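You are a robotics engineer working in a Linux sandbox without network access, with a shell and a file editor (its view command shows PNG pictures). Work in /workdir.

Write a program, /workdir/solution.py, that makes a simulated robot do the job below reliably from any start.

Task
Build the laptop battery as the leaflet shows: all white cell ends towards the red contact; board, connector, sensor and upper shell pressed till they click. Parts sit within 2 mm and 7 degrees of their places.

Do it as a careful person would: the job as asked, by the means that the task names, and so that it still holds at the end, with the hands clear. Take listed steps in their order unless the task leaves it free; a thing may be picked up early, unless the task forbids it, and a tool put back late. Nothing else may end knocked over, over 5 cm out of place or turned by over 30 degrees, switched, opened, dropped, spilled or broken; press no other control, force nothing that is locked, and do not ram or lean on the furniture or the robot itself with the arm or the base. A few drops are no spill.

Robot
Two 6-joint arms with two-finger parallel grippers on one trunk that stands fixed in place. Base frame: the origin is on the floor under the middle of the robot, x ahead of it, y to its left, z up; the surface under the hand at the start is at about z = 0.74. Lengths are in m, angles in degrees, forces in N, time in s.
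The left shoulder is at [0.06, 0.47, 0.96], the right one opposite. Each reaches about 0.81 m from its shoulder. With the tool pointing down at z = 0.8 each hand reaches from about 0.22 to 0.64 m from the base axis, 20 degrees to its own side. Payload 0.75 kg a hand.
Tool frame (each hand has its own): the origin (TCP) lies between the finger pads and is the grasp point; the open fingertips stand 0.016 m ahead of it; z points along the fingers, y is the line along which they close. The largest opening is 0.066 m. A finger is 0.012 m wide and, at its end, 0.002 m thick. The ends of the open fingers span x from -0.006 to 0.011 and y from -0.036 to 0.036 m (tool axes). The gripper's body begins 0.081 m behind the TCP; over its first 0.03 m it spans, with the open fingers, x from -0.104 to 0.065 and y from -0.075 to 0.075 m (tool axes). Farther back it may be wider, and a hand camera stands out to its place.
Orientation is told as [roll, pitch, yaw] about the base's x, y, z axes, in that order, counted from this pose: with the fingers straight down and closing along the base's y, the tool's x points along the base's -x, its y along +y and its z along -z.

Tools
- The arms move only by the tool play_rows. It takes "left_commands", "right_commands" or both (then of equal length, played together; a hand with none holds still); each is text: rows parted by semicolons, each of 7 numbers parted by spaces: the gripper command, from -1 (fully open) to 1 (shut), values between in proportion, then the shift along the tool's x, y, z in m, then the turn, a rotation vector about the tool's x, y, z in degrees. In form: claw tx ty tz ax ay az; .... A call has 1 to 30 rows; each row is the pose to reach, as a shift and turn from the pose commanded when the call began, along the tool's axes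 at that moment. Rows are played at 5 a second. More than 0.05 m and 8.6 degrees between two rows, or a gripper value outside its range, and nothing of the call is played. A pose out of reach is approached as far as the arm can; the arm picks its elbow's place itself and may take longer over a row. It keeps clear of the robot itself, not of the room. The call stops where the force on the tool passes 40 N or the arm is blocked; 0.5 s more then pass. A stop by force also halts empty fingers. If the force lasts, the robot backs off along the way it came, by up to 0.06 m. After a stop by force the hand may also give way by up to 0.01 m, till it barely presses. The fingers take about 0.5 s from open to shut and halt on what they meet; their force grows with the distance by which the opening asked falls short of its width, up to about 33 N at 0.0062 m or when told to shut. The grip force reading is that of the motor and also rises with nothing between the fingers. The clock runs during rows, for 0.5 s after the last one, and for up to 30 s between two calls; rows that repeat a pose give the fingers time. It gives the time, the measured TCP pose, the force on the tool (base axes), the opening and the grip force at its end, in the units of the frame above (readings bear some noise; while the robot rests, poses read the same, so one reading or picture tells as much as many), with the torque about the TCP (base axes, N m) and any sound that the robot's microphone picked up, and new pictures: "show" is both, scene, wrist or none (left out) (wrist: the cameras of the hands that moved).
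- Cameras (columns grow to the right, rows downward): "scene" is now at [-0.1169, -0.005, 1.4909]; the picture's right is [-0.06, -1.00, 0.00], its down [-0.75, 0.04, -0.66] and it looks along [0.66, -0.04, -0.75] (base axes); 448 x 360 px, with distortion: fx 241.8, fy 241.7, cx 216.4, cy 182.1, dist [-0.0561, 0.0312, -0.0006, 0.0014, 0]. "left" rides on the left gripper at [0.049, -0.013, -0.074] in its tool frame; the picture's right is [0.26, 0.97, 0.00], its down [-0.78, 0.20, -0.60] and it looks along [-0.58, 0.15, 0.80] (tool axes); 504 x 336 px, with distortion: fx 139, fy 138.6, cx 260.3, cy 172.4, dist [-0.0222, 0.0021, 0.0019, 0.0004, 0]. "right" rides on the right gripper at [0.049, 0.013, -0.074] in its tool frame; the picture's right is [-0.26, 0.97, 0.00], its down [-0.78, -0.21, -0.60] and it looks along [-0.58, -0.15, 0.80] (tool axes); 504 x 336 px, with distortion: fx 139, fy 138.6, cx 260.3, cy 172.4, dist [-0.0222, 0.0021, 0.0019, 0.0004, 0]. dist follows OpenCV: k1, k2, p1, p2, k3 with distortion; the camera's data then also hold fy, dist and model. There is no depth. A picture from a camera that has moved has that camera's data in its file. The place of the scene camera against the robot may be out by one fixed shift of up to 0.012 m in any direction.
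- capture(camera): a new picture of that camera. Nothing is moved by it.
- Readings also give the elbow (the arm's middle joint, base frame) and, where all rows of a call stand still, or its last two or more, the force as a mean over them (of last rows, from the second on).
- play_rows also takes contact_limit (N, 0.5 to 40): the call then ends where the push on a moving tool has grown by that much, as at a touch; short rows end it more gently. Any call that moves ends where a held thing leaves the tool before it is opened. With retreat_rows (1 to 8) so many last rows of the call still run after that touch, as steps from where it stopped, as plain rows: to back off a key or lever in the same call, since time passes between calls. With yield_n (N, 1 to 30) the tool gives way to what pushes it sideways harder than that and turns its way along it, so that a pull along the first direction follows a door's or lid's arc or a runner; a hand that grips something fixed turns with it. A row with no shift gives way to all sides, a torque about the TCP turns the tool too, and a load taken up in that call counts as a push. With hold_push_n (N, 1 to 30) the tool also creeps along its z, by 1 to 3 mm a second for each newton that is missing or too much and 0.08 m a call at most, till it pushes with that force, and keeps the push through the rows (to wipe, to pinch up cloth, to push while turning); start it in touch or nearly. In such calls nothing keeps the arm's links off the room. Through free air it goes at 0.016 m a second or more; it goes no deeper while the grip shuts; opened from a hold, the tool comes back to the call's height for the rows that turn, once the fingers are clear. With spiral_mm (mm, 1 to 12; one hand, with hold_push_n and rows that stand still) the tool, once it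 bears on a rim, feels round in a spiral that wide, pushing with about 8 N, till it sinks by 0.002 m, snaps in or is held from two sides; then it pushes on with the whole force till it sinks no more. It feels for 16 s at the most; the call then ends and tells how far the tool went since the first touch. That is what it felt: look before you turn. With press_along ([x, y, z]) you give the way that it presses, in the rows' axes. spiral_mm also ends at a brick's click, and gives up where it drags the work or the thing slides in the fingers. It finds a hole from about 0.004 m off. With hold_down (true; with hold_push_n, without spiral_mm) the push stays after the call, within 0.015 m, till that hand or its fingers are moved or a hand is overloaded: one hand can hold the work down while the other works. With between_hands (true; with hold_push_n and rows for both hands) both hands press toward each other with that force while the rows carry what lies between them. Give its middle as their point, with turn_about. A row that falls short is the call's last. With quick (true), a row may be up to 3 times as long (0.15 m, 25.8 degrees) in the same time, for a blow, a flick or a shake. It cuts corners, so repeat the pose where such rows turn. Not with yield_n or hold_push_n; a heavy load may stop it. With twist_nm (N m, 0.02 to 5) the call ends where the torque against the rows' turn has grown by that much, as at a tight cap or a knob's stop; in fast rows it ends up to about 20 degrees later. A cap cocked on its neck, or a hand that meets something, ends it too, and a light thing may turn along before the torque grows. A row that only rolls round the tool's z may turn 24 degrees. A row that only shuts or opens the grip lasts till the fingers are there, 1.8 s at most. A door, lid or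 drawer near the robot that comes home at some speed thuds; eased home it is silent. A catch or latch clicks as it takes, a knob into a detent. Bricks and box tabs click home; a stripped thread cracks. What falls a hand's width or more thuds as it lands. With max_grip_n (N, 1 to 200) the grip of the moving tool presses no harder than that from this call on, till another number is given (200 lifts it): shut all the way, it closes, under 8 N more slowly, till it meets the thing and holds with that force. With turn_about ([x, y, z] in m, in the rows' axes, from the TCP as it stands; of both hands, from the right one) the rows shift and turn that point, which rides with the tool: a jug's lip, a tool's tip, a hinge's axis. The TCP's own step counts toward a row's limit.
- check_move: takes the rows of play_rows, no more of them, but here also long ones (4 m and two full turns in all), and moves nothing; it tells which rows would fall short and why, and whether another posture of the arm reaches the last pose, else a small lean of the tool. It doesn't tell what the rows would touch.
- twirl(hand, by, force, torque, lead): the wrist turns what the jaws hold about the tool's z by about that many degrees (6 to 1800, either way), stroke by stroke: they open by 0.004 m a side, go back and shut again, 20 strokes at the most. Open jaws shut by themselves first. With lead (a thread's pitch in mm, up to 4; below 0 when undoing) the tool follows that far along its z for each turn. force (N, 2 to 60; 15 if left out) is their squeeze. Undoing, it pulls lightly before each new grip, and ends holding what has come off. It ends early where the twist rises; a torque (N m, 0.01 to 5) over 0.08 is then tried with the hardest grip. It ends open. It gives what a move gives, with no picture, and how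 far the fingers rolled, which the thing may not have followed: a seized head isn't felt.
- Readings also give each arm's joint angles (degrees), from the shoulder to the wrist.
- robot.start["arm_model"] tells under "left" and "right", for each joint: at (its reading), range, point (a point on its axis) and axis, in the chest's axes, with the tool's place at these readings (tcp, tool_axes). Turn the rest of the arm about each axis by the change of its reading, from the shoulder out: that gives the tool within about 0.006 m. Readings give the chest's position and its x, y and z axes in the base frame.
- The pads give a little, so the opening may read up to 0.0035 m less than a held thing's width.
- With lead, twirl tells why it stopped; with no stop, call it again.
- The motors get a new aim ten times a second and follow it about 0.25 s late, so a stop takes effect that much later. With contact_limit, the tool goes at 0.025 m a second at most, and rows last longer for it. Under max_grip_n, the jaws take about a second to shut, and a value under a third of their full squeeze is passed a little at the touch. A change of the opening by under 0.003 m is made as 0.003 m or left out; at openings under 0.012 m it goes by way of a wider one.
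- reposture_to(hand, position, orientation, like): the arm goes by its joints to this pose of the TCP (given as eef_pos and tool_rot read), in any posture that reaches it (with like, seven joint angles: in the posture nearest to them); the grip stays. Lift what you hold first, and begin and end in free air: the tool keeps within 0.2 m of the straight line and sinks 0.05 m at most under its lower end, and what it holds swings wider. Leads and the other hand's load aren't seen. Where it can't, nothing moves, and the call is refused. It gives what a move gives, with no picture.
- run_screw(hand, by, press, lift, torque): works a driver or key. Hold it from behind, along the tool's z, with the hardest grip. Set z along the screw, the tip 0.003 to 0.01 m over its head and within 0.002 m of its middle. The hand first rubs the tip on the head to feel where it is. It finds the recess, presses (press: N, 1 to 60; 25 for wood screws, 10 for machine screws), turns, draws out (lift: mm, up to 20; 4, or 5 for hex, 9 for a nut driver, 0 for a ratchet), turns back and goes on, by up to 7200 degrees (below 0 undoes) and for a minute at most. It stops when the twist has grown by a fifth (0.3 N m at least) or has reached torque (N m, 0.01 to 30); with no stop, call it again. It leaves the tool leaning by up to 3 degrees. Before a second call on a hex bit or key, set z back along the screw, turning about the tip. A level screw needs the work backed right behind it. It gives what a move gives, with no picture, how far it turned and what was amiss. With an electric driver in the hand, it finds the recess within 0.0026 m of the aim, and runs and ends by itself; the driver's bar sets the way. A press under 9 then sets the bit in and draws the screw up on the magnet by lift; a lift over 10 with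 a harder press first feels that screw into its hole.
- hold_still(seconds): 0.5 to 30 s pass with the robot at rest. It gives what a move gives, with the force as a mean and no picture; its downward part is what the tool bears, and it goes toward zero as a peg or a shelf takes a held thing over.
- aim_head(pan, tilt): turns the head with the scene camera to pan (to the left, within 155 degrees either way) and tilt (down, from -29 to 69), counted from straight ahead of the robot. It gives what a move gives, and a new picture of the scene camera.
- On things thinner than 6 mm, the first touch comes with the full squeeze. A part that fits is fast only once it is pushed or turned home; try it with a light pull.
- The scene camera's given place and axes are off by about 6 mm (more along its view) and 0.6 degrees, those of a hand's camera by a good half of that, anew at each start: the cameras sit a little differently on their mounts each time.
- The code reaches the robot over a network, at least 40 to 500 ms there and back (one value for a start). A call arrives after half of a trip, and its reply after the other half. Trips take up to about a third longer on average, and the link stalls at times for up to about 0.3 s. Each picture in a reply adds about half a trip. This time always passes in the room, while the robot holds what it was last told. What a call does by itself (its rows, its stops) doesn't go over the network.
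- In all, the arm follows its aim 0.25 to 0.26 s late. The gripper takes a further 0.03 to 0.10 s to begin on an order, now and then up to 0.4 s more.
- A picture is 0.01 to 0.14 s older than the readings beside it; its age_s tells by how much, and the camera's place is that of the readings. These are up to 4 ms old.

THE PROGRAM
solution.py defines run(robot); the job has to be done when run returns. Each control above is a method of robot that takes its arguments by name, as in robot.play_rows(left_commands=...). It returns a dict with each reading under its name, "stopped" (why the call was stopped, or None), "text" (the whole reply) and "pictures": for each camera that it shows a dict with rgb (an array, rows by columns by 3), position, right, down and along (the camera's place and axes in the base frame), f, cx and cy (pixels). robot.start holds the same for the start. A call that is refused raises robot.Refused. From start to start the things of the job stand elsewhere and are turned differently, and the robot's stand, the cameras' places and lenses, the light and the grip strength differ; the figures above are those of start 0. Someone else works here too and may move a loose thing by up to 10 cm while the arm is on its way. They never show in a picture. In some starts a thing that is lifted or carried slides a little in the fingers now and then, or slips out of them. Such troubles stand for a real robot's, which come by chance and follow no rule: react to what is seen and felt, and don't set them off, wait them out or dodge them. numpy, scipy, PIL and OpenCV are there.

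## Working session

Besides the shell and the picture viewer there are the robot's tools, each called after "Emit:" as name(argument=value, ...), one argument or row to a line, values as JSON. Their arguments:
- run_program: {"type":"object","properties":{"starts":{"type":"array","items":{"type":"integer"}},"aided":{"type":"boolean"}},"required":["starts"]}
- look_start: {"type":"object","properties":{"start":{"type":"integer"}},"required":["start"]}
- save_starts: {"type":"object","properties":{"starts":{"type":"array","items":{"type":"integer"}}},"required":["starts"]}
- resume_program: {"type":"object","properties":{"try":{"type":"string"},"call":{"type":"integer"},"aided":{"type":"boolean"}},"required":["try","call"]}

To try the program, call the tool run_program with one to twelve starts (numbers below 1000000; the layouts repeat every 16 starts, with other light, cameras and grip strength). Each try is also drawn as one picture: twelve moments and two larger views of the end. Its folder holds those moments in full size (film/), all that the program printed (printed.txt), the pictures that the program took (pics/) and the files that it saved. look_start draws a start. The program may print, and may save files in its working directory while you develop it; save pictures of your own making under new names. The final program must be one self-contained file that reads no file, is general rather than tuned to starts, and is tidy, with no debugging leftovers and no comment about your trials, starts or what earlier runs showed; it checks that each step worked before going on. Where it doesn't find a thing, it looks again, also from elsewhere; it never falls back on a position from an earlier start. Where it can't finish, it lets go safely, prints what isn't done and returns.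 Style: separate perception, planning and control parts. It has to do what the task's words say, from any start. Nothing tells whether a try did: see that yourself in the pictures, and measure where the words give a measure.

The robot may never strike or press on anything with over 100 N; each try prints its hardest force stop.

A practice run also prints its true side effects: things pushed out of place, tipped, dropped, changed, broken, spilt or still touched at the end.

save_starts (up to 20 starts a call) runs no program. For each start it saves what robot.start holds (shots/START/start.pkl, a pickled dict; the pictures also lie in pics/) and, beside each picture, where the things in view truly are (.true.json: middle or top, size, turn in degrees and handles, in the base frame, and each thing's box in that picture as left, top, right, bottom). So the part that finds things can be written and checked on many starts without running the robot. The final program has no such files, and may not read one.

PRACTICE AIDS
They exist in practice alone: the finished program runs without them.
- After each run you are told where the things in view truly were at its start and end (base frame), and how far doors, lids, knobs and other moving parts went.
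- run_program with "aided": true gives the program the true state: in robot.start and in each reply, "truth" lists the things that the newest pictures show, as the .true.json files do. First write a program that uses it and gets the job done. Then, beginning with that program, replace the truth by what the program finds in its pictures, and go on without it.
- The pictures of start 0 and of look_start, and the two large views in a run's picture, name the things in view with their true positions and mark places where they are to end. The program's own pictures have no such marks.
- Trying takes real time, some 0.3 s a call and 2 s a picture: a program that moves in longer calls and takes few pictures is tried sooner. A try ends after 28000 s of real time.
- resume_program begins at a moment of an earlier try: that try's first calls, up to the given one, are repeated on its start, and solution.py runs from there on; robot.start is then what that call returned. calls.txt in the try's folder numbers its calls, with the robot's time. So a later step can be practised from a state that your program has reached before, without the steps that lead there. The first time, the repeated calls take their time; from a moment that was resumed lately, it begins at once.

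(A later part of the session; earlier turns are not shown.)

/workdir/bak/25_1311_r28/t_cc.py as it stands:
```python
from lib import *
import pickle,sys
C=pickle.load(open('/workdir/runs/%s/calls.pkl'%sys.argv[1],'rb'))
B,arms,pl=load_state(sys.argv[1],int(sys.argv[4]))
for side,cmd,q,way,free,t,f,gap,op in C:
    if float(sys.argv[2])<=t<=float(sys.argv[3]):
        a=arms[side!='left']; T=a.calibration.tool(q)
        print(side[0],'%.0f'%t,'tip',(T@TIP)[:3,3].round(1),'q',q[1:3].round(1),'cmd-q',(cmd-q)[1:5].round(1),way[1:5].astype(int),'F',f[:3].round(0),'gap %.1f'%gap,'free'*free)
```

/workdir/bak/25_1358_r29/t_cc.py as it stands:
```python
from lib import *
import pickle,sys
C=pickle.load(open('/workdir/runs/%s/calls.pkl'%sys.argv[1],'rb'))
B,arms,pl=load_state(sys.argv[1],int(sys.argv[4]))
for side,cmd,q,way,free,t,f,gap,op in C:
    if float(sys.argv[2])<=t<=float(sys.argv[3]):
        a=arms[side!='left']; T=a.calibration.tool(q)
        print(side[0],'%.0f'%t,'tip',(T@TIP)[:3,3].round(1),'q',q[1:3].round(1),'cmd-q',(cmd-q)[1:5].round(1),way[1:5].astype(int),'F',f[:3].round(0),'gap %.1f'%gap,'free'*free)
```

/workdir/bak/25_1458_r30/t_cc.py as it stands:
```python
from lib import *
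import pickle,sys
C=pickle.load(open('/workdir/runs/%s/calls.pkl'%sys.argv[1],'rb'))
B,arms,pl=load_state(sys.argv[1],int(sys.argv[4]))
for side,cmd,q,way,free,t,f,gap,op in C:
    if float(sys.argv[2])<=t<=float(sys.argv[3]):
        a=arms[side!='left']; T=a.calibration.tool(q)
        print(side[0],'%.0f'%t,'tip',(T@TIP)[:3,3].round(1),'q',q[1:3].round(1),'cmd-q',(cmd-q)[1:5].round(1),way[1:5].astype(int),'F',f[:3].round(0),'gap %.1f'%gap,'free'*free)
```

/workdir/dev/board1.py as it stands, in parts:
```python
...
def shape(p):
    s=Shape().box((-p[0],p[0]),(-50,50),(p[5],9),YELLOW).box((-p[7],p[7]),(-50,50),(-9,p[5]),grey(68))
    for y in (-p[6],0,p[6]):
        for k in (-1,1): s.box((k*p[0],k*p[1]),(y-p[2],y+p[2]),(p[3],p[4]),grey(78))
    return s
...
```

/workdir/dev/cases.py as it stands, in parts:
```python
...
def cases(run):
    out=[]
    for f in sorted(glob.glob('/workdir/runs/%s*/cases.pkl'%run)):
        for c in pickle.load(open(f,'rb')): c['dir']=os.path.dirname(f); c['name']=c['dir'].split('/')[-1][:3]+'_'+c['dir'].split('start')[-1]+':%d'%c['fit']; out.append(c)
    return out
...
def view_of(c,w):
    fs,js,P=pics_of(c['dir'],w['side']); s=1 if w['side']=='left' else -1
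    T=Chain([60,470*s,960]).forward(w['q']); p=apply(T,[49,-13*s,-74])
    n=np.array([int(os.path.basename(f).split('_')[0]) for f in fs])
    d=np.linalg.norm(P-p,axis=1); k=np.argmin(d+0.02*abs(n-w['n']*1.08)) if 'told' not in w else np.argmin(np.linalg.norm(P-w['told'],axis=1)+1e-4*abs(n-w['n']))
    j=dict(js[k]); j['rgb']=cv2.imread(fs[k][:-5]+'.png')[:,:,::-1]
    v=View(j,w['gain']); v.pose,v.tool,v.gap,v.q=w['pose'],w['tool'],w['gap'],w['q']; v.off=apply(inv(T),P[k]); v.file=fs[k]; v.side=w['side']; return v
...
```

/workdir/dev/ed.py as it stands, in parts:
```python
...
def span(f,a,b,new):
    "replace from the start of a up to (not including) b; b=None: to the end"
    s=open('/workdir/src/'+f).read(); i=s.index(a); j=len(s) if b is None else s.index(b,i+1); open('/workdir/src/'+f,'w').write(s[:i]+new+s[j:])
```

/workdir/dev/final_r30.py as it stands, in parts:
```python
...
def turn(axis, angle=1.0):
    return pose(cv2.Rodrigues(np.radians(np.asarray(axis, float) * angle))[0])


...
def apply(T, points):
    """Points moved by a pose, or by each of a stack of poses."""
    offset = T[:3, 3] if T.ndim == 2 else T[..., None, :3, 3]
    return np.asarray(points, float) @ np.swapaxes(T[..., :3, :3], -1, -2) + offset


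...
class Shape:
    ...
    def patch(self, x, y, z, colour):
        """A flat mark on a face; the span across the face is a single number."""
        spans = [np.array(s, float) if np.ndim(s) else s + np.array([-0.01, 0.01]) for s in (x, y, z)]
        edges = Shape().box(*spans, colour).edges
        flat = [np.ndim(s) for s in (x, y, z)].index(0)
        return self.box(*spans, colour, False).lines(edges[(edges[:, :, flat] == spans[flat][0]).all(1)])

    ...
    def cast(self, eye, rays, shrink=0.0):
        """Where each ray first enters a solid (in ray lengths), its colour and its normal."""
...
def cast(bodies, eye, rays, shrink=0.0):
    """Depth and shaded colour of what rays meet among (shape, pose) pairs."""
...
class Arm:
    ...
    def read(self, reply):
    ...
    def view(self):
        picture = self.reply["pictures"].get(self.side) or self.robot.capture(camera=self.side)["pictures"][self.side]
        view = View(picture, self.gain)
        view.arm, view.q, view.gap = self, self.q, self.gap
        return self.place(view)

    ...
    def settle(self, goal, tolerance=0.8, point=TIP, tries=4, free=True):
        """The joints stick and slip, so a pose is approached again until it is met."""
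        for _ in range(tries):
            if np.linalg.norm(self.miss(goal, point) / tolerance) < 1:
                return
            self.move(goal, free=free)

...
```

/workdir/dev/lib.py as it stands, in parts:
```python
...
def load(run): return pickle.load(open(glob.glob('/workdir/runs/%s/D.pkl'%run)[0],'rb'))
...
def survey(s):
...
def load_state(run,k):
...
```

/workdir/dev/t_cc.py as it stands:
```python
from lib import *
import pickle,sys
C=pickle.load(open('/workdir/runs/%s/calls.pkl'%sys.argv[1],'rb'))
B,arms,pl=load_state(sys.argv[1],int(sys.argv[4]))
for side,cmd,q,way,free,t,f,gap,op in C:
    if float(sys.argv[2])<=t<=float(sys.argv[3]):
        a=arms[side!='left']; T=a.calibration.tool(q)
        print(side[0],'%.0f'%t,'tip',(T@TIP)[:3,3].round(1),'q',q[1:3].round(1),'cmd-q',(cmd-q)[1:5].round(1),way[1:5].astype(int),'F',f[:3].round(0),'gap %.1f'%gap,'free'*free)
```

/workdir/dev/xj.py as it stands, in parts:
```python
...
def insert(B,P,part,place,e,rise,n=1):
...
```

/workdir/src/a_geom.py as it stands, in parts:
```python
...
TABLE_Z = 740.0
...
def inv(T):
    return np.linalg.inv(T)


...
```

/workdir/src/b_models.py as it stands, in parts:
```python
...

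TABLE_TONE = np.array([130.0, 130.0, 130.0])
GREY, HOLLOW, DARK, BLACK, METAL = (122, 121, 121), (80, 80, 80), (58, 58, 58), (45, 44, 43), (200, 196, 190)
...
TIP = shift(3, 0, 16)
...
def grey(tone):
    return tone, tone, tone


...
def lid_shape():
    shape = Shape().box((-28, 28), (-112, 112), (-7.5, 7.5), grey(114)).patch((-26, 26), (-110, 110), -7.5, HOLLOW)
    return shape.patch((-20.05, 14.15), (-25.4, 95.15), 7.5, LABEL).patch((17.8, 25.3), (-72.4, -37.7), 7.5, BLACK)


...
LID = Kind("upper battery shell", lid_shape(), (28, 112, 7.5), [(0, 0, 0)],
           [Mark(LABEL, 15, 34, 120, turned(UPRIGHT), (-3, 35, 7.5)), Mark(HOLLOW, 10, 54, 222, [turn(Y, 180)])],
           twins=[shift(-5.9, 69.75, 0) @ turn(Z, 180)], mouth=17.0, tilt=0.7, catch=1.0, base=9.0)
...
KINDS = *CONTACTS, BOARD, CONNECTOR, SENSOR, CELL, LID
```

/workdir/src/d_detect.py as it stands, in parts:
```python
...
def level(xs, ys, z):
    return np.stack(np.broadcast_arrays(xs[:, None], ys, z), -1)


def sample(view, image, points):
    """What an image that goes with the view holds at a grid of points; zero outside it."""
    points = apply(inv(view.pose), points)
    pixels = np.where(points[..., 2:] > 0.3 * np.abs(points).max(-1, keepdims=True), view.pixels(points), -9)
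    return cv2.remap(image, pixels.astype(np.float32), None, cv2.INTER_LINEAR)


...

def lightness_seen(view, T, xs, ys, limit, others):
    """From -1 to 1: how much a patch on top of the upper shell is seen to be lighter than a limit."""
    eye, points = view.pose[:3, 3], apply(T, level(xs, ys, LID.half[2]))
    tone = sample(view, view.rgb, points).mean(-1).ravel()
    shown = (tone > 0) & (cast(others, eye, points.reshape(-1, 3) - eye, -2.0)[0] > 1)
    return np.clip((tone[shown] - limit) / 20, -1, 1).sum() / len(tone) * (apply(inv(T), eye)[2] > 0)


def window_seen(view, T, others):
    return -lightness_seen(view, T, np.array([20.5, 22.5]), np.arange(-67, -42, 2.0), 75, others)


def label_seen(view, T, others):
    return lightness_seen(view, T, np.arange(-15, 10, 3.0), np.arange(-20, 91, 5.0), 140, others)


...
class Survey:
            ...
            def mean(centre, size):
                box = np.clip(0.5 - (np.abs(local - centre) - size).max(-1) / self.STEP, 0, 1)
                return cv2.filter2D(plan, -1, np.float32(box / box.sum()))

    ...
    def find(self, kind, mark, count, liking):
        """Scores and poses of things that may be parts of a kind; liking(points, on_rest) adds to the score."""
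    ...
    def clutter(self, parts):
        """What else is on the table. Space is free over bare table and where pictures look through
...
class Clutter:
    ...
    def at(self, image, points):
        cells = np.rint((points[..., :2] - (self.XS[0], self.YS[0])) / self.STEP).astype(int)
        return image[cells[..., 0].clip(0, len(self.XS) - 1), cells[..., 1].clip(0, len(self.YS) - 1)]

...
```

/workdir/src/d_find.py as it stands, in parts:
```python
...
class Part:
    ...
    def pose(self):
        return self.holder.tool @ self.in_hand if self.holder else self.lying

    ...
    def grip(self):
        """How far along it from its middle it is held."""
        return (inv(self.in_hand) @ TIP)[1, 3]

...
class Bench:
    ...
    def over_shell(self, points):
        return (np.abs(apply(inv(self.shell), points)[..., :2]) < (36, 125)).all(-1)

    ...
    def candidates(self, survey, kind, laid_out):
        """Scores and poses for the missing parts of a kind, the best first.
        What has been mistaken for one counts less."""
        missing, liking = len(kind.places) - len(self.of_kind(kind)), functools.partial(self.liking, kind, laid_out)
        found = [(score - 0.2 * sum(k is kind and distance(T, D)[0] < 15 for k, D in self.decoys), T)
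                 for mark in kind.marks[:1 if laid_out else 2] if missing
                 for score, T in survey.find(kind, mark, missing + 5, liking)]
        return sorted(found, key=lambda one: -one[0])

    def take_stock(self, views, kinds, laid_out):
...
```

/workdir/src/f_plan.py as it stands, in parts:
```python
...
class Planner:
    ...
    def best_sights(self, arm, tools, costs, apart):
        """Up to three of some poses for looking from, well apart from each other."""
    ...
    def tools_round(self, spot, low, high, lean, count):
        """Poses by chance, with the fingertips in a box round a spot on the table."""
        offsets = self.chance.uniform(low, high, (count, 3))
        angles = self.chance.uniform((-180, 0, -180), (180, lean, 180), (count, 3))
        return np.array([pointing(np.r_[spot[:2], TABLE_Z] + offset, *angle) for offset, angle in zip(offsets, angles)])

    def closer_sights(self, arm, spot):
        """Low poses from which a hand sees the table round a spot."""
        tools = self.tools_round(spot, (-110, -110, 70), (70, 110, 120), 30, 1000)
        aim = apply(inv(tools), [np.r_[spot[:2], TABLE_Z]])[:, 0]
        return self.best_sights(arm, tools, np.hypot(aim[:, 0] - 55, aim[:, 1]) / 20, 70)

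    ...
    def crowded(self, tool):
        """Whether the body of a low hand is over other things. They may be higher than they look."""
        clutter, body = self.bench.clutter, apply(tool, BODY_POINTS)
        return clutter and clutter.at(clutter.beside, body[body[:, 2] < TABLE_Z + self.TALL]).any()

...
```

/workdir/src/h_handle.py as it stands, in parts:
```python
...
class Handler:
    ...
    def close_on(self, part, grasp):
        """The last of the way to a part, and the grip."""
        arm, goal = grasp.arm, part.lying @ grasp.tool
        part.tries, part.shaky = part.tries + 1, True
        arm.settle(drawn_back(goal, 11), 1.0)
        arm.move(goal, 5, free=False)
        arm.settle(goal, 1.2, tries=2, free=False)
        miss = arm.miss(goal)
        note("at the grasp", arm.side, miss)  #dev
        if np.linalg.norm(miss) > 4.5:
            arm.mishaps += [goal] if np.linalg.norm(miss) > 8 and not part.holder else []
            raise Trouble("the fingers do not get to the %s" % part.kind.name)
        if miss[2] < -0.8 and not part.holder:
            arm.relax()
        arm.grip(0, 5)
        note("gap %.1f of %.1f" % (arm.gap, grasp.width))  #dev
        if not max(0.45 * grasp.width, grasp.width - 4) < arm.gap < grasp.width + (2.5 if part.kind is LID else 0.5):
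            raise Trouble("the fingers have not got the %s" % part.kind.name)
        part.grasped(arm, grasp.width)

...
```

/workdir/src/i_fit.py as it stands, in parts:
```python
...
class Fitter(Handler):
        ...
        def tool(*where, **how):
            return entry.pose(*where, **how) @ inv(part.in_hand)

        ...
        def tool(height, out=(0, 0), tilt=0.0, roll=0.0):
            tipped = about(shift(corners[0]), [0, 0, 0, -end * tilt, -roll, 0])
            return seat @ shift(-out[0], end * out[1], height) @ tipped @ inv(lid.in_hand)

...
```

View /workdir/v/a.png

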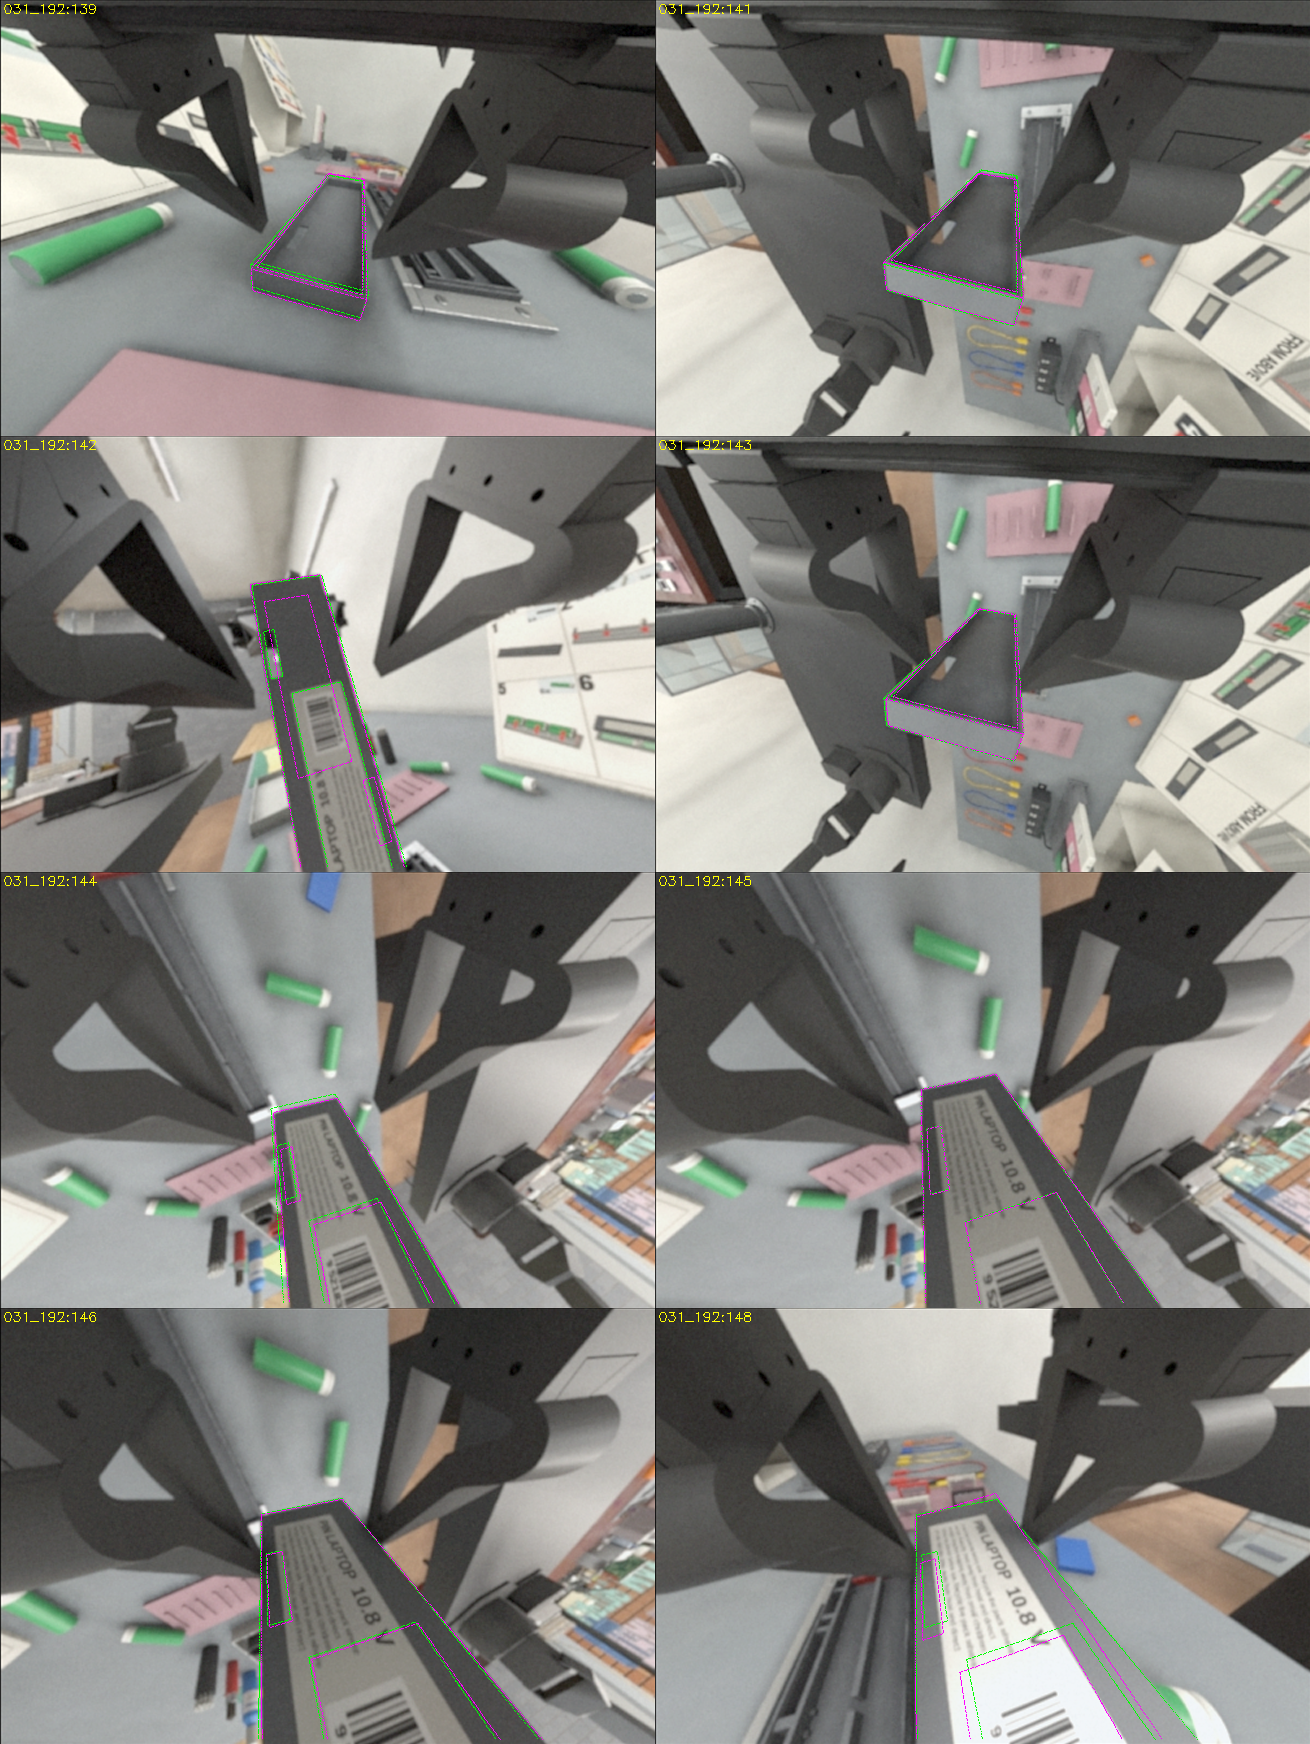

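```bash
cd /workdir; cat > dev/t_desc.py <<'E'
from lib import *
import pickle,sys,glob,re,os
for d in sorted(glob.glob('/workdir/runs/02[4-9]_*')+glob.glob('/workdir/runs/031_*')):
    run=os.path.basename(d)
    if not os.path.exists(d+'/calls.pkl') or not os.path.exists(d+'/st/13.pkl'): continue
    try: B,arms,pl=load_state(run,13)
    except Exception as e: continue
    C=pickle.load(open(d+'/calls.pkl','rb')); L=open(d+'/log.txt').read().split('=== STEP 13')[-1].split('\n')
    t0=None
    for l in L:
        m=re.match(r'\[(\d+) (\d+)\] +fit \d+ (\w+) upper',l)
        if m: t0=int(m[2]); tag=m[3]
        m=re.match(r'\[(\d+) (\d+)\] at the grasp (\w+) \[(.*)\]',l)
        if m and t0 and tag=='lying':
            cs=[c for c in C if t0-.6<=c[5]<=int(m[2])+.5 and c[0]==m[3]]; a=arms[m[3]!='left']
            Ts=[a.calibration.tool(c[2]) for c in cs]; goal=(Ts[-1]@TIP)[:3,3]+np.array(m[4].split(),float)
            print(run[1:3],run[9:].rjust(3),'q3 %2.0f'%cs[-1][2][2],' '.join('%4.1f/%4.1f'%(((T@TIP)[:3,3]-goal)@T[:3,1]*np.sign(T[0,1]),((T@TIP)[:3,3]-goal)[2]) for T in Ts))
E
dev/py dev/t_desc.py
```

```text
24 133 q3 38  1.2/11.7  0.1/ 9.8  0.7/-0.1
24 134 q3 35  0.9/15.5  0.0/11.3 -3.7/-6.1 -1.7/-2.5  2.9/ 3.8
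24 134 q3 38 -0.9/11.7 -0.4/11.0 -1.8/-2.2 -0.4/ 1.7 -0.8/-1.3
24 135 q3 36  1.1/16.0  1.6/12.0  1.8/11.1  0.4/11.3 -0.5/ 7.3  0.3/ 0.7  0.3/ 0.7  0.3/ 0.7
24 136 q3 38 -1.6/12.7 -0.2/ 9.7  0.4/-0.9  0.4/ 1.0
24 136 q3 62 -0.2/15.2  0.2/ 8.8  0.5/12.4  0.5/10.4 -0.1/10.7 -0.9/-1.7  0.1/ 1.2 -0.5/ 0.2
24 140 q3 40  0.5/16.4 -0.2/ 9.7  1.6/12.8  0.2/11.4 -0.4/ 0.2
24 141 q3 42 -0.7/15.5  1.4/12.4 -1.4/ 8.7 -1.6/ 9.0  2.6/ 9.8 -0.2/ 1.6  0.9/ 1.5  2.1/ 5.9
24 141 q3 41  0.1/14.9  2.1/12.0 -0.1/ 9.2 -1.5/ 8.7  2.0/12.9  0.3/ 0.8
24 142 q3 33  0.9/17.1 -0.3/ 9.7 -0.3/ 9.7 -0.2/ 9.5 -0.4/ 9.3 -0.3/ 0.2
24 143 q3 40 -0.6/14.6  0.6/10.6 -1.0/ 7.2  0.8/13.5 -0.5/11.8  1.3/-1.8 -0.1/ 0.6
24 143 q3 83  0.0/15.8 -0.2/11.7 -0.3/ 0.6
24 162 q3 41 -1.3/14.8  0.0/10.2  0.7/10.3 -0.8/ 0.2 -0.7/ 0.1 -0.6/ 0.1
24 171 q3 36 -1.3/13.1  0.5/12.1  0.8/11.3 -1.4/ 8.6 -0.4/11.7  0.5/ 0.6  0.5/ 0.3
26 152 q3 38 -2.1/13.2  0.1/10.2 -0.1/ 0.1
26 152 q3 112 -0.1/15.6  0.3/12.3  0.2/10.2  0.6/ 0.4
26 153 q3 41 -1.2/12.5 -0.1/10.2  1.0/10.9  1.1/10.9 -3.2/ 7.4 -0.2/ 2.2 -0.1/ 2.1 -0.1/ 1.9
26 156 q3 40 -3.7/11.3 -1.2/ 8.6 -1.8/ 7.7  1.4/15.5 -4.0/ 1.2 -0.9/-1.2  0.1/-1.3 -0.0/ 1.8
26 157 q3 41 -2.2/14.9  0.9/11.1 -0.5/11.1  1.2/12.0  0.4/11.4  1.4/-0.7  1.7/-1.0  0.5/-0.8
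26 158 q3 36  1.2/12.8  0.4/10.3 -0.3/ 1.7 -0.1/ 0.5 -2.6/-2.1
26 159 q3 32 -2.4/14.6 -0.5/11.1 -0.1/ 8.5  0.5/11.1  0.4/10.9 -1.1/ 0.2
26 159 q3 75 -0.0/16.1  0.0/ 9.8  0.4/10.6 -0.1/-0.9
26 160 q3 35 -2.3/11.6 -0.8/ 9.8  0.1/10.6  1.0/11.6  1.4/10.4  2.7/ 1.1 -0.1/-0.4
26 164 q3 105 -1.3/15.3 -1.3/10.4 -1.1/ 9.8  1.5/12.6  1.3/13.0  0.2/ 0.0
26 178 q3 41  3.7/17.7  2.5/13.3 -0.6/ 9.4 -0.1/ 9.5 -0.4/ 9.6  1.1/ 3.7  1.3/ 3.6  0.6/ 1.6
26 187 q3 41  0.2/11.3  1.1/ 9.5  0.6/10.6  0.0/10.9  0.6/ 9.1  0.3/-0.4  1.4/-0.8 -0.3/-1.7
27 165 q3 39  0.2/14.2  0.1/ 9.7  1.0/ 1.4 -0.1/ 1.4 -0.1/ 1.4
27 166 q3 36 -1.8/12.9 -1.0/10.0  2.1/16.0  2.2/13.2  0.9/11.2 -1.6/ 0.3 -1.5/ 0.3  0.4/ 0.0
27 167 q3 38  0.5/15.4 -0.4/10.5  0.9/ 0.2
27 168 q3 41 -0.2/13.4  1.4/ 9.0  0.1/10.0 -0.9/ 0.6
27 168 q3 77 -0.9/14.4 -1.3/10.7  0.5/11.0  0.1/ 0.7
27 169 q3 37 -0.6/14.8  1.4/10.4  0.3/10.3  1.3/ 0.3  0.5/-0.4
27 170 q3 36  0.3/13.4 -0.2/10.6 -0.3/ 0.0
27 172 q3 40 -0.1/14.6 -0.6/ 9.7  0.8/ 0.2  0.1/ 2.4  0.4/ 2.6
27 173 q3 41 -0.7/14.5 -1.7/ 9.2  0.4/11.2  0.6/11.7  0.4/10.8  0.5/-1.6 -0.2/-2.9 -0.1/-2.4
27 180 q3 105 -0.1/14.6  1.3/11.7  1.4/13.2 -0.7/10.6 -0.3/ 0.0
27 194 q3 41 -0.2/12.3  4.5/14.7 -2.3/12.2 -2.6/11.3 -2.3/10.0  3.3/ 0.2  0.9/-2.4  0.7/-2.3
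28 174 q3 32 -2.5/11.8 -2.2/ 9.5 -2.4/ 6.9  0.8/10.2  1.2/13.6 -1.2/-4.2 -1.7/-1.8 -0.8/-1.5
28 176 q3 40 -0.2/12.8 -1.4/ 6.1 -0.6/ 8.8  1.1/10.8 -0.5/ 8.2 -0.4/-0.9
28 177 q3 39 -0.8/14.8 -0.3/ 9.4  1.1/ 2.7  0.3/-0.1
28 182 q3 37 -1.3/13.9 -0.4/10.8  0.0/ 1.1
28 183 q3 40  0.9/15.7 -0.1/10.3 -1.0/-0.3
28 185 q3 40 -0.0/15.8 -1.5/11.7  0.0/ 8.7 -0.3/10.0  1.1/-0.3 -0.3/ 1.5 -0.3/ 1.1
28 195 q3 40  0.2/13.3 -0.5/10.5 -0.1/ 7.3  0.1/ 7.7 -0.3/ 8.5  0.2/ 1.2  1.2/ 1.4  0.3/ 0.9
28 202 q3 37 -0.7/13.3 -0.5/ 8.8  1.1/13.7  0.1/ 9.1  0.3/ 9.4 -1.0/-3.0 -1.0/-3.0 -1.0/-3.0
28 210 q3 41  0.0/14.0  1.1/11.7 -1.6/ 8.0 -0.5/ 8.7  4.0/15.5 -1.0/-2.2 -0.6/-1.4 -0.1/-0.5
28 219 q3 36 -0.4/14.3  1.5/10.6 -0.2/ 9.7  0.6/10.9  0.7/10.8 -0.4/ 0.3
29 184 q3 39  0.3/14.2  0.2/11.7 -0.3/ 9.8  1.2/-0.6 -2.7/-3.0 -1.7/-2.9
29 184 q3 110 -1.4/13.2  0.3/10.0  2.4/14.1  0.1/10.2 -0.4/13.4 -0.1/-0.9
29 186 q3 36 -3.0/12.2 -0.8/10.0  2.0/10.5  0.3/11.9  1.4/11.7  1.0/-2.9  3.1/ 5.8 -0.7/-3.6
29 188 q3 41 -1.5/14.9  1.2/13.2 -0.6/ 9.2 -1.7/ 7.7 -0.3/10.7  0.6/ 0.0  0.5/-0.1
29 189 q3 42 -0.8/16.0  1.8/12.2 -0.5/ 7.0  2.0/15.3 -4.7/ 0.3  2.6/ 1.1 -0.5/-0.1
29 191 q3 31  0.2/13.4 -0.4/10.6  0.6/ 0.1
29 191 q3 43  0.2/14.9  0.9/11.3 -0.7/-1.6 -0.1/-0.9
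29 192 q3 33 -4.2/11.0 -1.5/ 8.5 -1.6/ 8.7  0.6/14.5 -1.7/ 8.8  3.4/ 7.2  5.0/ 6.6 -0.9/-3.8
29 192 q3 41 -1.9/13.2 -1.8/ 5.3 -0.5/10.2  2.2/14.4 -1.3/ 6.6  4.7/ 6.9  1.2/ 0.6  1.2/ 0.9
29 192 q3 51 -0.7/11.8 -0.1/11.2 -0.7/-1.6  0.8/ 1.6  0.8/ 1.9
29 193 q3 35 -0.8/15.7  2.2/14.2  1.1/11.2  0.4/ 9.0 -0.3/ 9.2  3.2/ 0.4  0.4/-1.2 -0.6/-1.1
29 196 q3 105  1.1/15.4  0.5/11.0 -0.1/ 0.7
29 197 q3 39  1.2/14.3  0.5/11.4  0.5/11.3 -0.3/10.1  0.9/-0.5  0.2/-0.1
29 211 q3 37  0.7/14.9 -2.0/ 6.4  0.1/11.5  0.7/ 8.7 -0.3/11.8 -0.6/-0.9  0.0/-0.8
29 226 q3 39  2.0/17.3  2.0/13.5 -3.7/ 7.0 -1.3/ 8.3  0.3/11.1  1.8/ 1.2  0.2/-0.8  4.4/ 7.8
29 226 q3 38 -1.1/13.9 -0.2/ 9.2 -1.5/ 9.0  1.6/14.6 -1.7/ 8.5  0.7/-1.6  1.0/-2.7  1.1/-2.2
29 235 q3 33  0.1/13.3  0.8/ 8.8  0.8/10.6  0.6/ 1.2 -0.4/ 0.4
31 192 q3 48  0.9/18.2  1.0/10.6 -0.3/11.6 -1.6/11.5  2.0/ 9.8  2.6/ 0.3  1.9/ 0.6  2.0/ 1.0
31 192 q3 48  3.1/12.0  1.3/ 8.6  1.2/10.8  1.1/11.9  0.0/ 9.7 -1.2/-2.2  1.8/ 2.6  0.9/ 1.5
31 192 q3 76  2.9/16.7 -1.3/10.0  0.3/10.2 -0.4/10.2 -0.5/10.4  1.3/ 7.2  1.4/ 7.1  1.4/ 7.0
31 193 q3 47 -1.9/12.6  0.9/ 9.7 -0.8/ 6.0 -0.4/ 7.7  2.7/ 0.7  1.8/ 3.1  1.1/ 0.9
31 196 q3 57  2.0/14.0  1.7/10.1  1.1/ 9.9  1.3/10.2  0.8/10.0  0.4/-0.1  0.4/-0.1
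31 211 q3 35  1.4/11.8  2.4/11.4  0.7/11.7  0.7/11.4 -0.1/10.7  1.9/-1.4 -2.3/-1.3 -1.1/-1.1
31 235 q3 39 -0.4/14.5 -0.3/10.4 -0.3/-0.1
```

```bash
cd /workdir; dev/py dev/t_cc.py 031_start196 149 157 13; echo; dev/py dev/t_cc.py 031_start189 193 203 13; echo; dev/py dev/t_cc.py 031_start193 145 157 13; echo;  dev/py dev/t_cc.py 031_start188 189 200 13
```

```text
l 149 tip [293.8 149.8 761.8] q [ 30. 105.] cmd-q [-0.2  0.1  0.2 -0.3] [ 1  1  1 -1] F [ 1. -2.  4.] gap 62.9 free
l 152 tip [286.4 152.  755.6] q [ 30.  106.7] cmd-q [-0.3  0.1  0.1 -0.2] [ 1  1  1 -1] F [ 2. -2.  4.] gap 62.9 free
l 153 tip [292.1 150.2 752.1] q [ 30.5 106.6] cmd-q [ 0.7  0.3 -0.3 -0.1] [ 1  1  1 -1] F [ 0.  3. 14.] gap 66.1 
l 154 tip [292.4 150.1 751.8] q [ 30.6 106.6] cmd-q [ 0.6  0.3 -0.5  0.4] [ 1  1 -1  1] F [ 2.  1. 12.] gap 66.1 
l 155 tip [286.  151.8 745. ] q [ 31.4 106.8] cmd-q [-0.2  0.1 -0.4  0.2] [ 1  1 -1  1] F [ 1. -1.  2.] gap 65.8 
l 157 tip [284.3 152.3 743.9] q [ 31.5 106.9] cmd-q [-0.3 -0.   0.   0.1] [ 1  1 -1  1] F [-2.  3.  5.] gap 3.5 free

r 195 tip [549.1 -63.5 756.1] q [61.7 46.1] cmd-q [-3.1  1.3  0.6 -1.1] [-1  1  1 -1] F [23. 15. -7.] gap 62.9 free
r 196 tip [549.4 -62.7 756.2] q [61.4 46.8] cmd-q [-3.   1.   0.3 -0.6] [-1  1  1 -1] F [23. 15. -6.] gap 62.9 free
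r 197 tip [548.8 -64.  755.8] q [61.1 47.4] cmd-q [-2.8  0.8  0.3 -0.4] [-1  1 -1 -1] F [11.  7. -6.] gap 62.9 free
r 198 tip [548.6 -64.5 755.2] q [61.  47.8] cmd-q [-0.2  0.4 -0.2  0.2] [1 1 1 1] F [12.  7.  7.] gap 63.1 free
r 199 tip [547.6 -64.2 741.4] q [62.9 46.5] cmd-q [-0.2 -0.6  0.1  0.1] [ 1 -1 -1  1] F [-14. -10.   5.] gap 65.9 
r 200 tip [547.6 -64.2 741.3] q [62.9 46.5] cmd-q [-0.2 -0.6  0.1  0.1] [ 1 -1 -1  1] F [-6. -4.  4.] gap 65.9 
r 201 tip [547.6 -64.2 741.3] q [62.9 46.5] cmd-q [-0.2 -0.6  0.1  0.1] [ 1 -1 -1  1] F [-5. -5.  6.] gap 65.8 

l 147 tip [578.6 107.7 757.2] q [67.5 34.6] cmd-q [ 0.2 -1.6  0.3  0.6] [ 1 -1  1  1] F [-5.  2.  3.] gap 65.0 free
l 148 tip [578.6 107.9 756.9] q [67.8 34. ] cmd-q [ 0.  -1.2  0.3  0.3] [ 1 -1  1  1] F [-17.   9.   5.] gap 65.0 free
l 149 tip [577.7 110.  757.3] q [68.  33.4] cmd-q [-2.2  0.7  0.  -0.7] [-1  1  1  1] F [ 8. -5. -3.] gap 65.0 free
l 150 tip [577.9 109.9 757.5] q [68.1 33.2] cmd-q [-2.5  1.4 -0.4 -1.4] [-1  1 -1 -1] F [ 4. -2. -3.] gap 65.0 free
l 152 tip [586.6 103.3 757.6] q [69.4 31. ] cmd-q [ 0.2  0.6  0.2 -0.7] [ 1 -1 -1 -1] F [ 2.  1. 13.] gap 65.3 
l 153 tip [585.1 103.6 757.2] q [69.  31.9] cmd-q [ 0.6  1.5  0.6 -0.4] [ 1  1  1 -1] F [ 1.  0. 15.] gap 65.0 
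l 154 tip [580.9 103.5 756. ] q [68.3 33.4] cmd-q [ 1.2 -0.   0.7  0.3] [1 1 1 1] F [ 7. -3. 18.] gap 65.8 
l 155 tip [575.5 105.2 742.8] q [69.1 34.1] cmd-q [ 0.5 -0.8  0.2  0.6] [1 1 1 1] F [ 2. -2. 10.] gap 64.4 free

r 192 tip [554.2 -87.1 760. ] q [63.3 40.2] cmd-q [-2.3 -0.3  0.3 -0. ] [-1  1  1 -1] F [22. 17. -5.] gap 63.2 free
r 193 tip [552.7 -87.6 755.3] q [63.4 41. ] cmd-q [-0.2 -1.   0.1  0.6] [ 1  1  1 -1] F [5. 4. 3.] gap 63.2 free
r 195 tip [559.4 -86.9 753.7] q [64.5 39.1] cmd-q [ 0.3 -0.7  0.1  0.3] [ 1 -1 -1 -1] F [-11. -10.   8.] gap 65.9 
r 196 tip [560.7 -86.9 753.3] q [64.9 38.4] cmd-q [-0.   0.4  0.4  0.1] [ 1  1  1 -1] F [ 2. -0.  7.] gap 65.9 
r 197 tip [560.6 -87.  753.1] q [64.9 38.5] cmd-q [0.  0.2 0.4 0.2] [ 1  1  1 -1] F [2. 0. 6.] gap 65.9 
r 199 tip [556.5 -86.4 747. ] q [65.4 38.6] cmd-q [-0.5  0.1  0.2  0.1] [ 1  1  1 -1] F [1. 0. 2.] gap 65.9 free
```

```bash
cd /workdir; grep -n "class Clutter" -A50 src/d_detect.py; cat dev/t_label.py
```

```text
265:class Clutter:
266-    """Maps of how high other things may stand on the table, of how much of it is bare, and of the rests.
267-    Posts, which stand alone and are easily tipped, are told from the others."""
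268-
269-    STEP = 6.0
270-    XS, YS = np.arange(200, 800, STEP), np.arange(-600, 600, STEP)
271-
272-    def __init__(self, heights, bare, rests):
273-        _, labels, stats, _ = cv2.connectedComponentsWithStats(np.uint8(heights > 0), connectivity=4)
274-        alone = stats[labels, cv2.CC_STAT_AREA] < 80
275-        self.posts, self.others = self.sloped(heights * alone), self.sloped(heights * ~alone)
276-        self.beside = cv2.dilate(np.uint8(heights > 0), np.ones((7, 7)))
277-        self.room = cv2.distanceTransform(np.uint8(bare & ~rests), cv2.DIST_L2, 3) * self.STEP
278-        self.ground = TABLE_Z + REST_HEIGHT * cv2.blur(np.float32(rests), (3, 3))
279-
280-    def sloped(self, heights):
281-        heights = cv2.dilate(heights, np.ones((3, 3)))
282-        for _ in range(12):
283-            heights = np.maximum(heights, cv2.dilate(heights, np.ones((3, 3))) - 2 * self.STEP)
284-        return heights
285-
286-    def at(self, image, points):
287-        cells = np.rint((points[..., :2] - (self.XS[0], self.YS[0])) / self.STEP).astype(int)
288-        return image[cells[..., 0].clip(0, len(self.XS) - 1), cells[..., 1].clip(0, len(self.YS) - 1)]
289-
290-    def depth(self, points):
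291-        """How deep each set of points reaches into what may stand there; posts count most."""
292-        posts, others = (np.where(heights > 0, TABLE_Z + heights - points[..., 2], 0).max(-1).clip(0)
293-                         for heights in (self.at(self.posts, points), self.at(self.others, points)))
294-        return posts + 0.3 * others
295-
296-    def cost(self, tips, body):
297-        """For a stack of hands: what it costs to have the fingertips in a rest and the body in other things."""
298-        sunk = (self.at(self.ground, tips) - tips[..., 2].clip(TABLE_Z)).max(-1).clip(0)
299-        return 0.35 * sunk ** 2 + 0.3 * self.depth(body)
from cases import *
out=[]
for c in cases('02[3-9]'):
    if KINDS[c['kind']] is not LID or not c['true'] or c['tag']!='lying': continue
    err=np.linalg.norm(c['T'][:3,3]-c['true']['at'])
    if err>7: continue
    v=view_of(c,c['views'][-1]); T=c['T']
    eye,points=v.pose[:3,3],apply(T,level(np.arange(-15,10,3.),np.arange(-20,91,5.),7.5))
    tone=sample(v,v.rgb,points).mean(-1).ravel(); shown=(tone>0)&(cast(v.hand,eye,points.reshape(-1,3)-eye,-2.)[0]>1)
    out.append((label_seen(v,T,v.hand),shown.mean(),np.percentile(tone[shown],(10,50)) if shown.any() else (0,0),c['name'],c['true']['tilt'],wrong_way_up(v,T,v.hand),wrong_way_up(v,T@turn(Y,180),v.hand)))
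out.sort(key=lambda o:o[0]); print(len(out))
for o in out[:14]: print('%.2f shown %.2f'%o[:2],*o[2:])
up=[o for o in out if o[4]<30]; print('upright',len(up),'false alarms',sum(o[5] for o in up),'mirror caught',sum(o[6] for o in up))
print(np.percentile([o[0]/o[1] for o in up if o[1]>.2],(0,1,5,25,50)), np.percentile([o[2][1] for o in up if o[1]>.2],(0,1,5,25,50)))
for o in up[:12]: print('%.2f shown %.2f'%o[:2],*o[2:])
```

```bash
cd /workdir; python3 - <<'E'
import sys; sys.path.insert(0,'dev'); from ed import *
span('d_detect.py','def lightness_seen','def window_seen','''def lightness_seen(view, T, xs, ys, limit, others):
    """From -1 to 1: how much a patch on top of the upper shell is seen to be lighter than a limit.
    Held on its side, the top may be in the shade, which its bare margins tell."""
    def shown(xs, ys):
        eye, points = view.pose[:3, 3], apply(T, level(xs, ys, LID.half[2]))
        tone = sample(view, view.rgb, points).mean(-1).ravel()
        free = cast(others, eye, points.reshape(-1, 3) - eye, -2.0)[0] > 1
        return tone[(tone > 0) & free & (apply(inv(T), eye)[2] > 0)]

    margins = shown(np.array([-24.0, 24]), np.arange(-105, 106, 5.0))
    light = np.median(margins) / LID_TONE if T[2, 2] < 0.8 and len(margins) else 1
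    return np.clip((shown(xs, ys) / light - limit) / 20, -1, 1).sum() / (len(xs) * len(ys))


''')
sub('b_models.py','grey(114)).patch((-26, 26)','grey(LID_TONE))\n    shape.patch((-26, 26)')
sub('b_models.py','TABLE_TONE = np.array([130.0, 130.0, 130.0])','TABLE_TONE, LID_TONE = np.array([130.0, 130.0, 130.0]), 114')
sub('h_handle.py','''        arm.settle(goal, 1.2, tries=2, free=False)
        miss = arm.miss(goal)''','''        if part.kind is not LID or part.holder:
            arm.settle(goal, 1.2, tries=2, free=False)
        elif arm.miss(goal)[2] > -4.5:
            arm.settle(goal, 2.5, tries=2, free=False)
        miss = arm.miss(goal)''')
sub('h_handle.py','''        """The last of the way to a part, and the grip."""''','''        """The last of the way to a part, and the grip. A finger that lands on the edge of the upper shell
        is not pushed on, for that would tip it over."""''')
sub('d_find.py','''                 for score, T in survey.find(kind, mark, missing + 5, liking)]
''','''                 for score, T in survey.find(kind, mark, missing + 5, liking)
                 if mark.colour != HOLLOW or not self.over_shell(T[:3, 3])]
''')
sub('f_plan.py','''    def closer_sights(self, arm, spot):
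        """Low poses from which a hand sees the table round a spot."""
        tools = self.tools_round(spot, (-110, -110, 70), (70, 110, 120), 30, 1000)
        aim = apply(inv(tools), [np.r_[spot[:2], TABLE_Z]])[:, 0]
        return self.best_sights(arm, tools, np.hypot(aim[:, 0] - 55, aim[:, 1]) / 20, 70)''','''    def closer_sights(self, arm, spot):
        """Low poses from which a hand sees the table round a spot, if possible not from over other things."""
        tools = self.tools_round(spot, (-110, -110, 70), (70, 110, 120), 30, 1000)
        aim = apply(inv(tools), [np.r_[spot[:2], TABLE_Z]])[:, 0]
        return self.best_sights(arm, tools, np.hypot(aim[:, 0] - 55, aim[:, 1]) / 20 + 5 * self.crowded(tools), 70)''')
sub('f_plan.py','''        return clutter and clutter.at(clutter.beside, body[body[:, 2] < TABLE_Z + self.TALL]).any()''','''        return bool(clutter) and (clutter.at(clutter.beside, body) * (body[..., 2] < TABLE_Z + self.TALL)).any(-1)''')
E
grep -n "def lid_shape" -A5 src/b_models.py; dev/build
cat > dev/t_label2.py <<'E'
from cases import *
for c in cases('031'):
    if KINDS[c['kind']] is not LID or not c['true'] or c['tag']=='lying' or not 40<c['true']['tilt']<140: continue
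    v=view_of(c,c['views'][-1]); T=c['T']
    e=[120*window_seen(v,M,v.hand)+150*label_seen(v,M,v.hand) for M in (T,T@turn(Z,180))]
    if e[0] or e[1]: print(c['name'],c['tag'],'%.0f %.0f  diff %.0f'%(*e,e[0]-e[1]))
E
dev/py dev/t_label2.py | awk '{printf "%s | ", $0; if (NR%3==0) print ""}'; echo; dev/py dev/t_label.py | tail -15 | head -3
cat > dev/t_sights.py <<'E'
from lib import *
for run in ('031_start211','031_start186','029_start197'):
    B,arms,pl=load_state(run,13)
    for spot in [(582,-246),(640,0),(660,200),(500,300),(350,-250),B.shell[:2,3],B.shell[:2,3]+(0,100),B.shell[:2,3]-(0,100)]:
        print(run,np.round(spot),[[int(pl.crowded(g)) for g in pl.closer_sights(a,np.array(spot,float))] for a in arms])
E
dev/py dev/t_sights.py
```

```text
158:def lid_shape():
159-    shape = Shape().box((-28, 28), (-112, 112), (-7.5, 7.5), grey(LID_TONE))
160-    shape.patch((-26, 26), (-110, 110), -7.5, HOLLOW)
161-    return shape.patch((-20.05, 14.15), (-25.4, 95.15), 7.5, LABEL).patch((17.8, 25.3), (-72.4, -37.7), 7.5, BLACK)
162-
163-
031_184:72 held 129 -63  diff 192 | 031_184:87 offered -97 -67  diff -30 | 031_184:88 offered -105 -70  diff -36 | 
031_184:89 held -97 -65  diff -32 | 031_186:55 held 139 -76  diff 216 | 031_186:70 offered 78 -149  diff 227 | 
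031_186:71 offered 137 -129  diff 265 | 031_186:72 held 144 -123  diff 267 | 031_188:52 held 30 -154  diff 184 | 
031_188:67 offered 62 -157  diff 219 | 031_188:68 offered 28 -160  diff 188 | 031_188:69 held 26 -157  diff 183 | 
031_191:92 held 73 47  diff 27 | 031_191:107 offered 114 -86  diff 200 | 031_191:108 offered 113 -86  diff 199 | 
031_191:109 held 116 -82  diff 198 | 031_192:70 held 30 -141  diff 171 | 031_192:142 offered -147 100  diff -247 | 
031_192:144 offered -95 121  diff -216 | 031_192:145 offered -96 113  diff -209 | 031_192:146 held -91 110  diff -200 | 
031_193:117 offered 119 -71  diff 190 | 031_193:118 offered 142 -58  diff 200 | 031_193:119 held 141 -44  diff 185 | 
031_196:49 offered 47 -118  diff 165 | 031_196:50 offered 136 -108  diff 244 | 031_196:51 held 101 -76  diff 177 | 
031_197:42 held 85 -105  diff 190 | 031_197:58 offered 162 -153  diff 315 | 031_197:59 offered 170 -145  diff 314 | 
031_197:60 held 103 -122  diff 225 | 031_211:55 held 129 -77  diff 206 | 031_226:53 held 29 -155  diff 184 | 
031_226:67 offered 63 -150  diff 212 | 031_226:68 offered 32 -152  diff 184 | 031_226:69 held 26 -156  diff 182 | 

-0.22 shown 1.00 [101.14 106.52] 029_186:356 0 True True
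upright 484 false alarms 5 mirror caught 447
[-0.37 -0.15  0.42  0.76  0.9 ] [ 90.01 127.38 159.33 183.37 204.35]
031_start211 [ 582 -246] [[], [0, 0, 0]]
031_start211 [640   0] [[0, 0, 0], [0, 0, 0]]
031_start211 [660 200] [[0, 0, 0], []]
031_start211 [500 300] [[0, 0, 0], []]
031_start211 [ 350 -250] [[1], [0, 0, 0]]
031_start211 [459.  58.] [[0, 0, 0], [0, 0, 0]]
031_start211 [459. 158.] [[0, 0, 0], [0, 0]]
031_start211 [459. -42.] [[0, 0, 0], [0, 0, 0]]
031_start186 [ 582 -246] [[], [0, 0, 0]]
031_start186 [640   0] [[0, 0], [0, 0]]
031_start186 [660 200] [[0, 0, 0], []]
031_start186 [500 300] [[0, 0, 0], []]
031_start186 [ 350 -250] [[0], [0, 0, 0]]
031_start186 [480.  58.] [[0, 0, 0], [0, 0]]
031_start186 [480. 158.] [[0, 0, 0], []]
031_start186 [480. -42.] [[0, 0], [0, 0, 0]]
029_start197 [ 582 -246] [[], [0, 0, 0]]
029_start197 [640   0] [[0, 0], [0, 0]]
029_start197 [660 200] [[0, 0, 0], []]
029_start197 [500 300] [[0, 0, 0], []]
029_start197 [ 350 -250] [[0], [0, 0, 0]]
029_start197 [441.  22.] [[0, 0, 0], [0, 0, 0]]
029_start197 [441. 122.] [[0, 0, 0], [0, 0, 0]]
029_start197 [441. -78.] [[0, 0, 0], [0, 0, 0]]
```

```bash
cd /workdir; dev/py dev/t_label.py | tail -14; grep -A1 "fit 35[3-8] " runs/029_start186/log.txt | cut -c1-170
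```

```text
upright 484 false alarms 5 mirror caught 447
[-0.37 -0.15  0.42  0.76  0.9 ] [ 90.01 127.38 159.33 183.37 204.35]
-0.37 shown 1.00 [87.03 90.01] 028_202:294 0 True False
-0.29 shown 0.95 [108.76 113.13] 029_211:325 0 True True
-0.25 shown 0.87 [116.62 127.16] 023_119:238 0 True True
-0.25 shown 1.00 [91.33 93.69] 026_158:303 0 True True
-0.22 shown 1.00 [101.14 106.52] 029_186:356 0 True True
-0.08 shown 1.00 [106.59 127.62] 027_172:269 0 False True
0.00 shown 0.00 (0, 0) 029_189:96 0 False False
0.00 shown 0.00 (0, 0) 029_189:97 0 False False
0.00 shown 0.00 (0, 0) 029_192:183 0 False False
0.00 shown 0.00 (0, 0) 029_192:184 0 False False
0.00 shown 0.00 (0, 0) 029_192:325 0 False False
0.00 shown 0.00 (0, 0) 029_192:326 0 False False
[815 1464]  fit 353 shell left agr 0.19 len 1343 [-0.9 -0.1 -0.6 0.2 -0.5 1.1]
[815 1464] inspect (control,0.59) (connect,0.76) (heat se,0.69) (battery,0.94) (battery,0.95) (battery,0.96) (battery,0.94) (battery,0.95) (battery,0.96)
--
[816 1469]  fit 354 lying upper battery shell agr 0.61 len 368 [1.8 -0.7 -0.5 0.6 -0.1 2.0] share 0.39 [0.0 -147.7]
[816 1469]    truth lying err [0.3 -0.2 0.0] tool [-0.0 0.4 0.2] start off 1.7 tilt 0 
--
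[816 1469]  fit 355 lying upper battery shell agr 0.61 len 367 [1.8 -0.7 -0.4 0.6 -0.1 2.0] share 0.39 [0.0 -147.7]
[816 1469]    truth lying err [0.3 -0.2 0.1] tool [-0.0 0.4 0.1] start off 1.7 tilt 0 
--
[816 1469]  fit 356 lying upper battery shell agr 0.25 len 344 [3.8 7.2 0.3 -0.1 0.1 1.8] share -0.13 [-121.4 0.0]
[816 1469]    truth lying err [-5.8 2.2 0.7] tool [-0.3 -5.0 -3.7] start off 74.5 tilt 0 UNSEEN
--
[816 1469]  fit 357 lying upper battery shell agr 0.21 len 567 [2.9 16.4 0.5 -0.4 0.0 1.9] share -0.06 [-120.0 0.0]
[816 1469]    truth lying err [-6.9 36.4 0.5] tool [28.7 -23.1 -4.1] start off 49.5 tilt 0 UNSEEN
--
[816 1469]  fit 358 lying upper battery shell agr 0.62 len 361 [1.8 24.0 -0.6 0.6 -0.0 2.0] share 0.39 [0.0 -143.1]
[816 1469]    truth lying err [0.3 -0.5 -0.1] tool [-0.3 0.5 0.2] start off 24.6 tilt 0 
```

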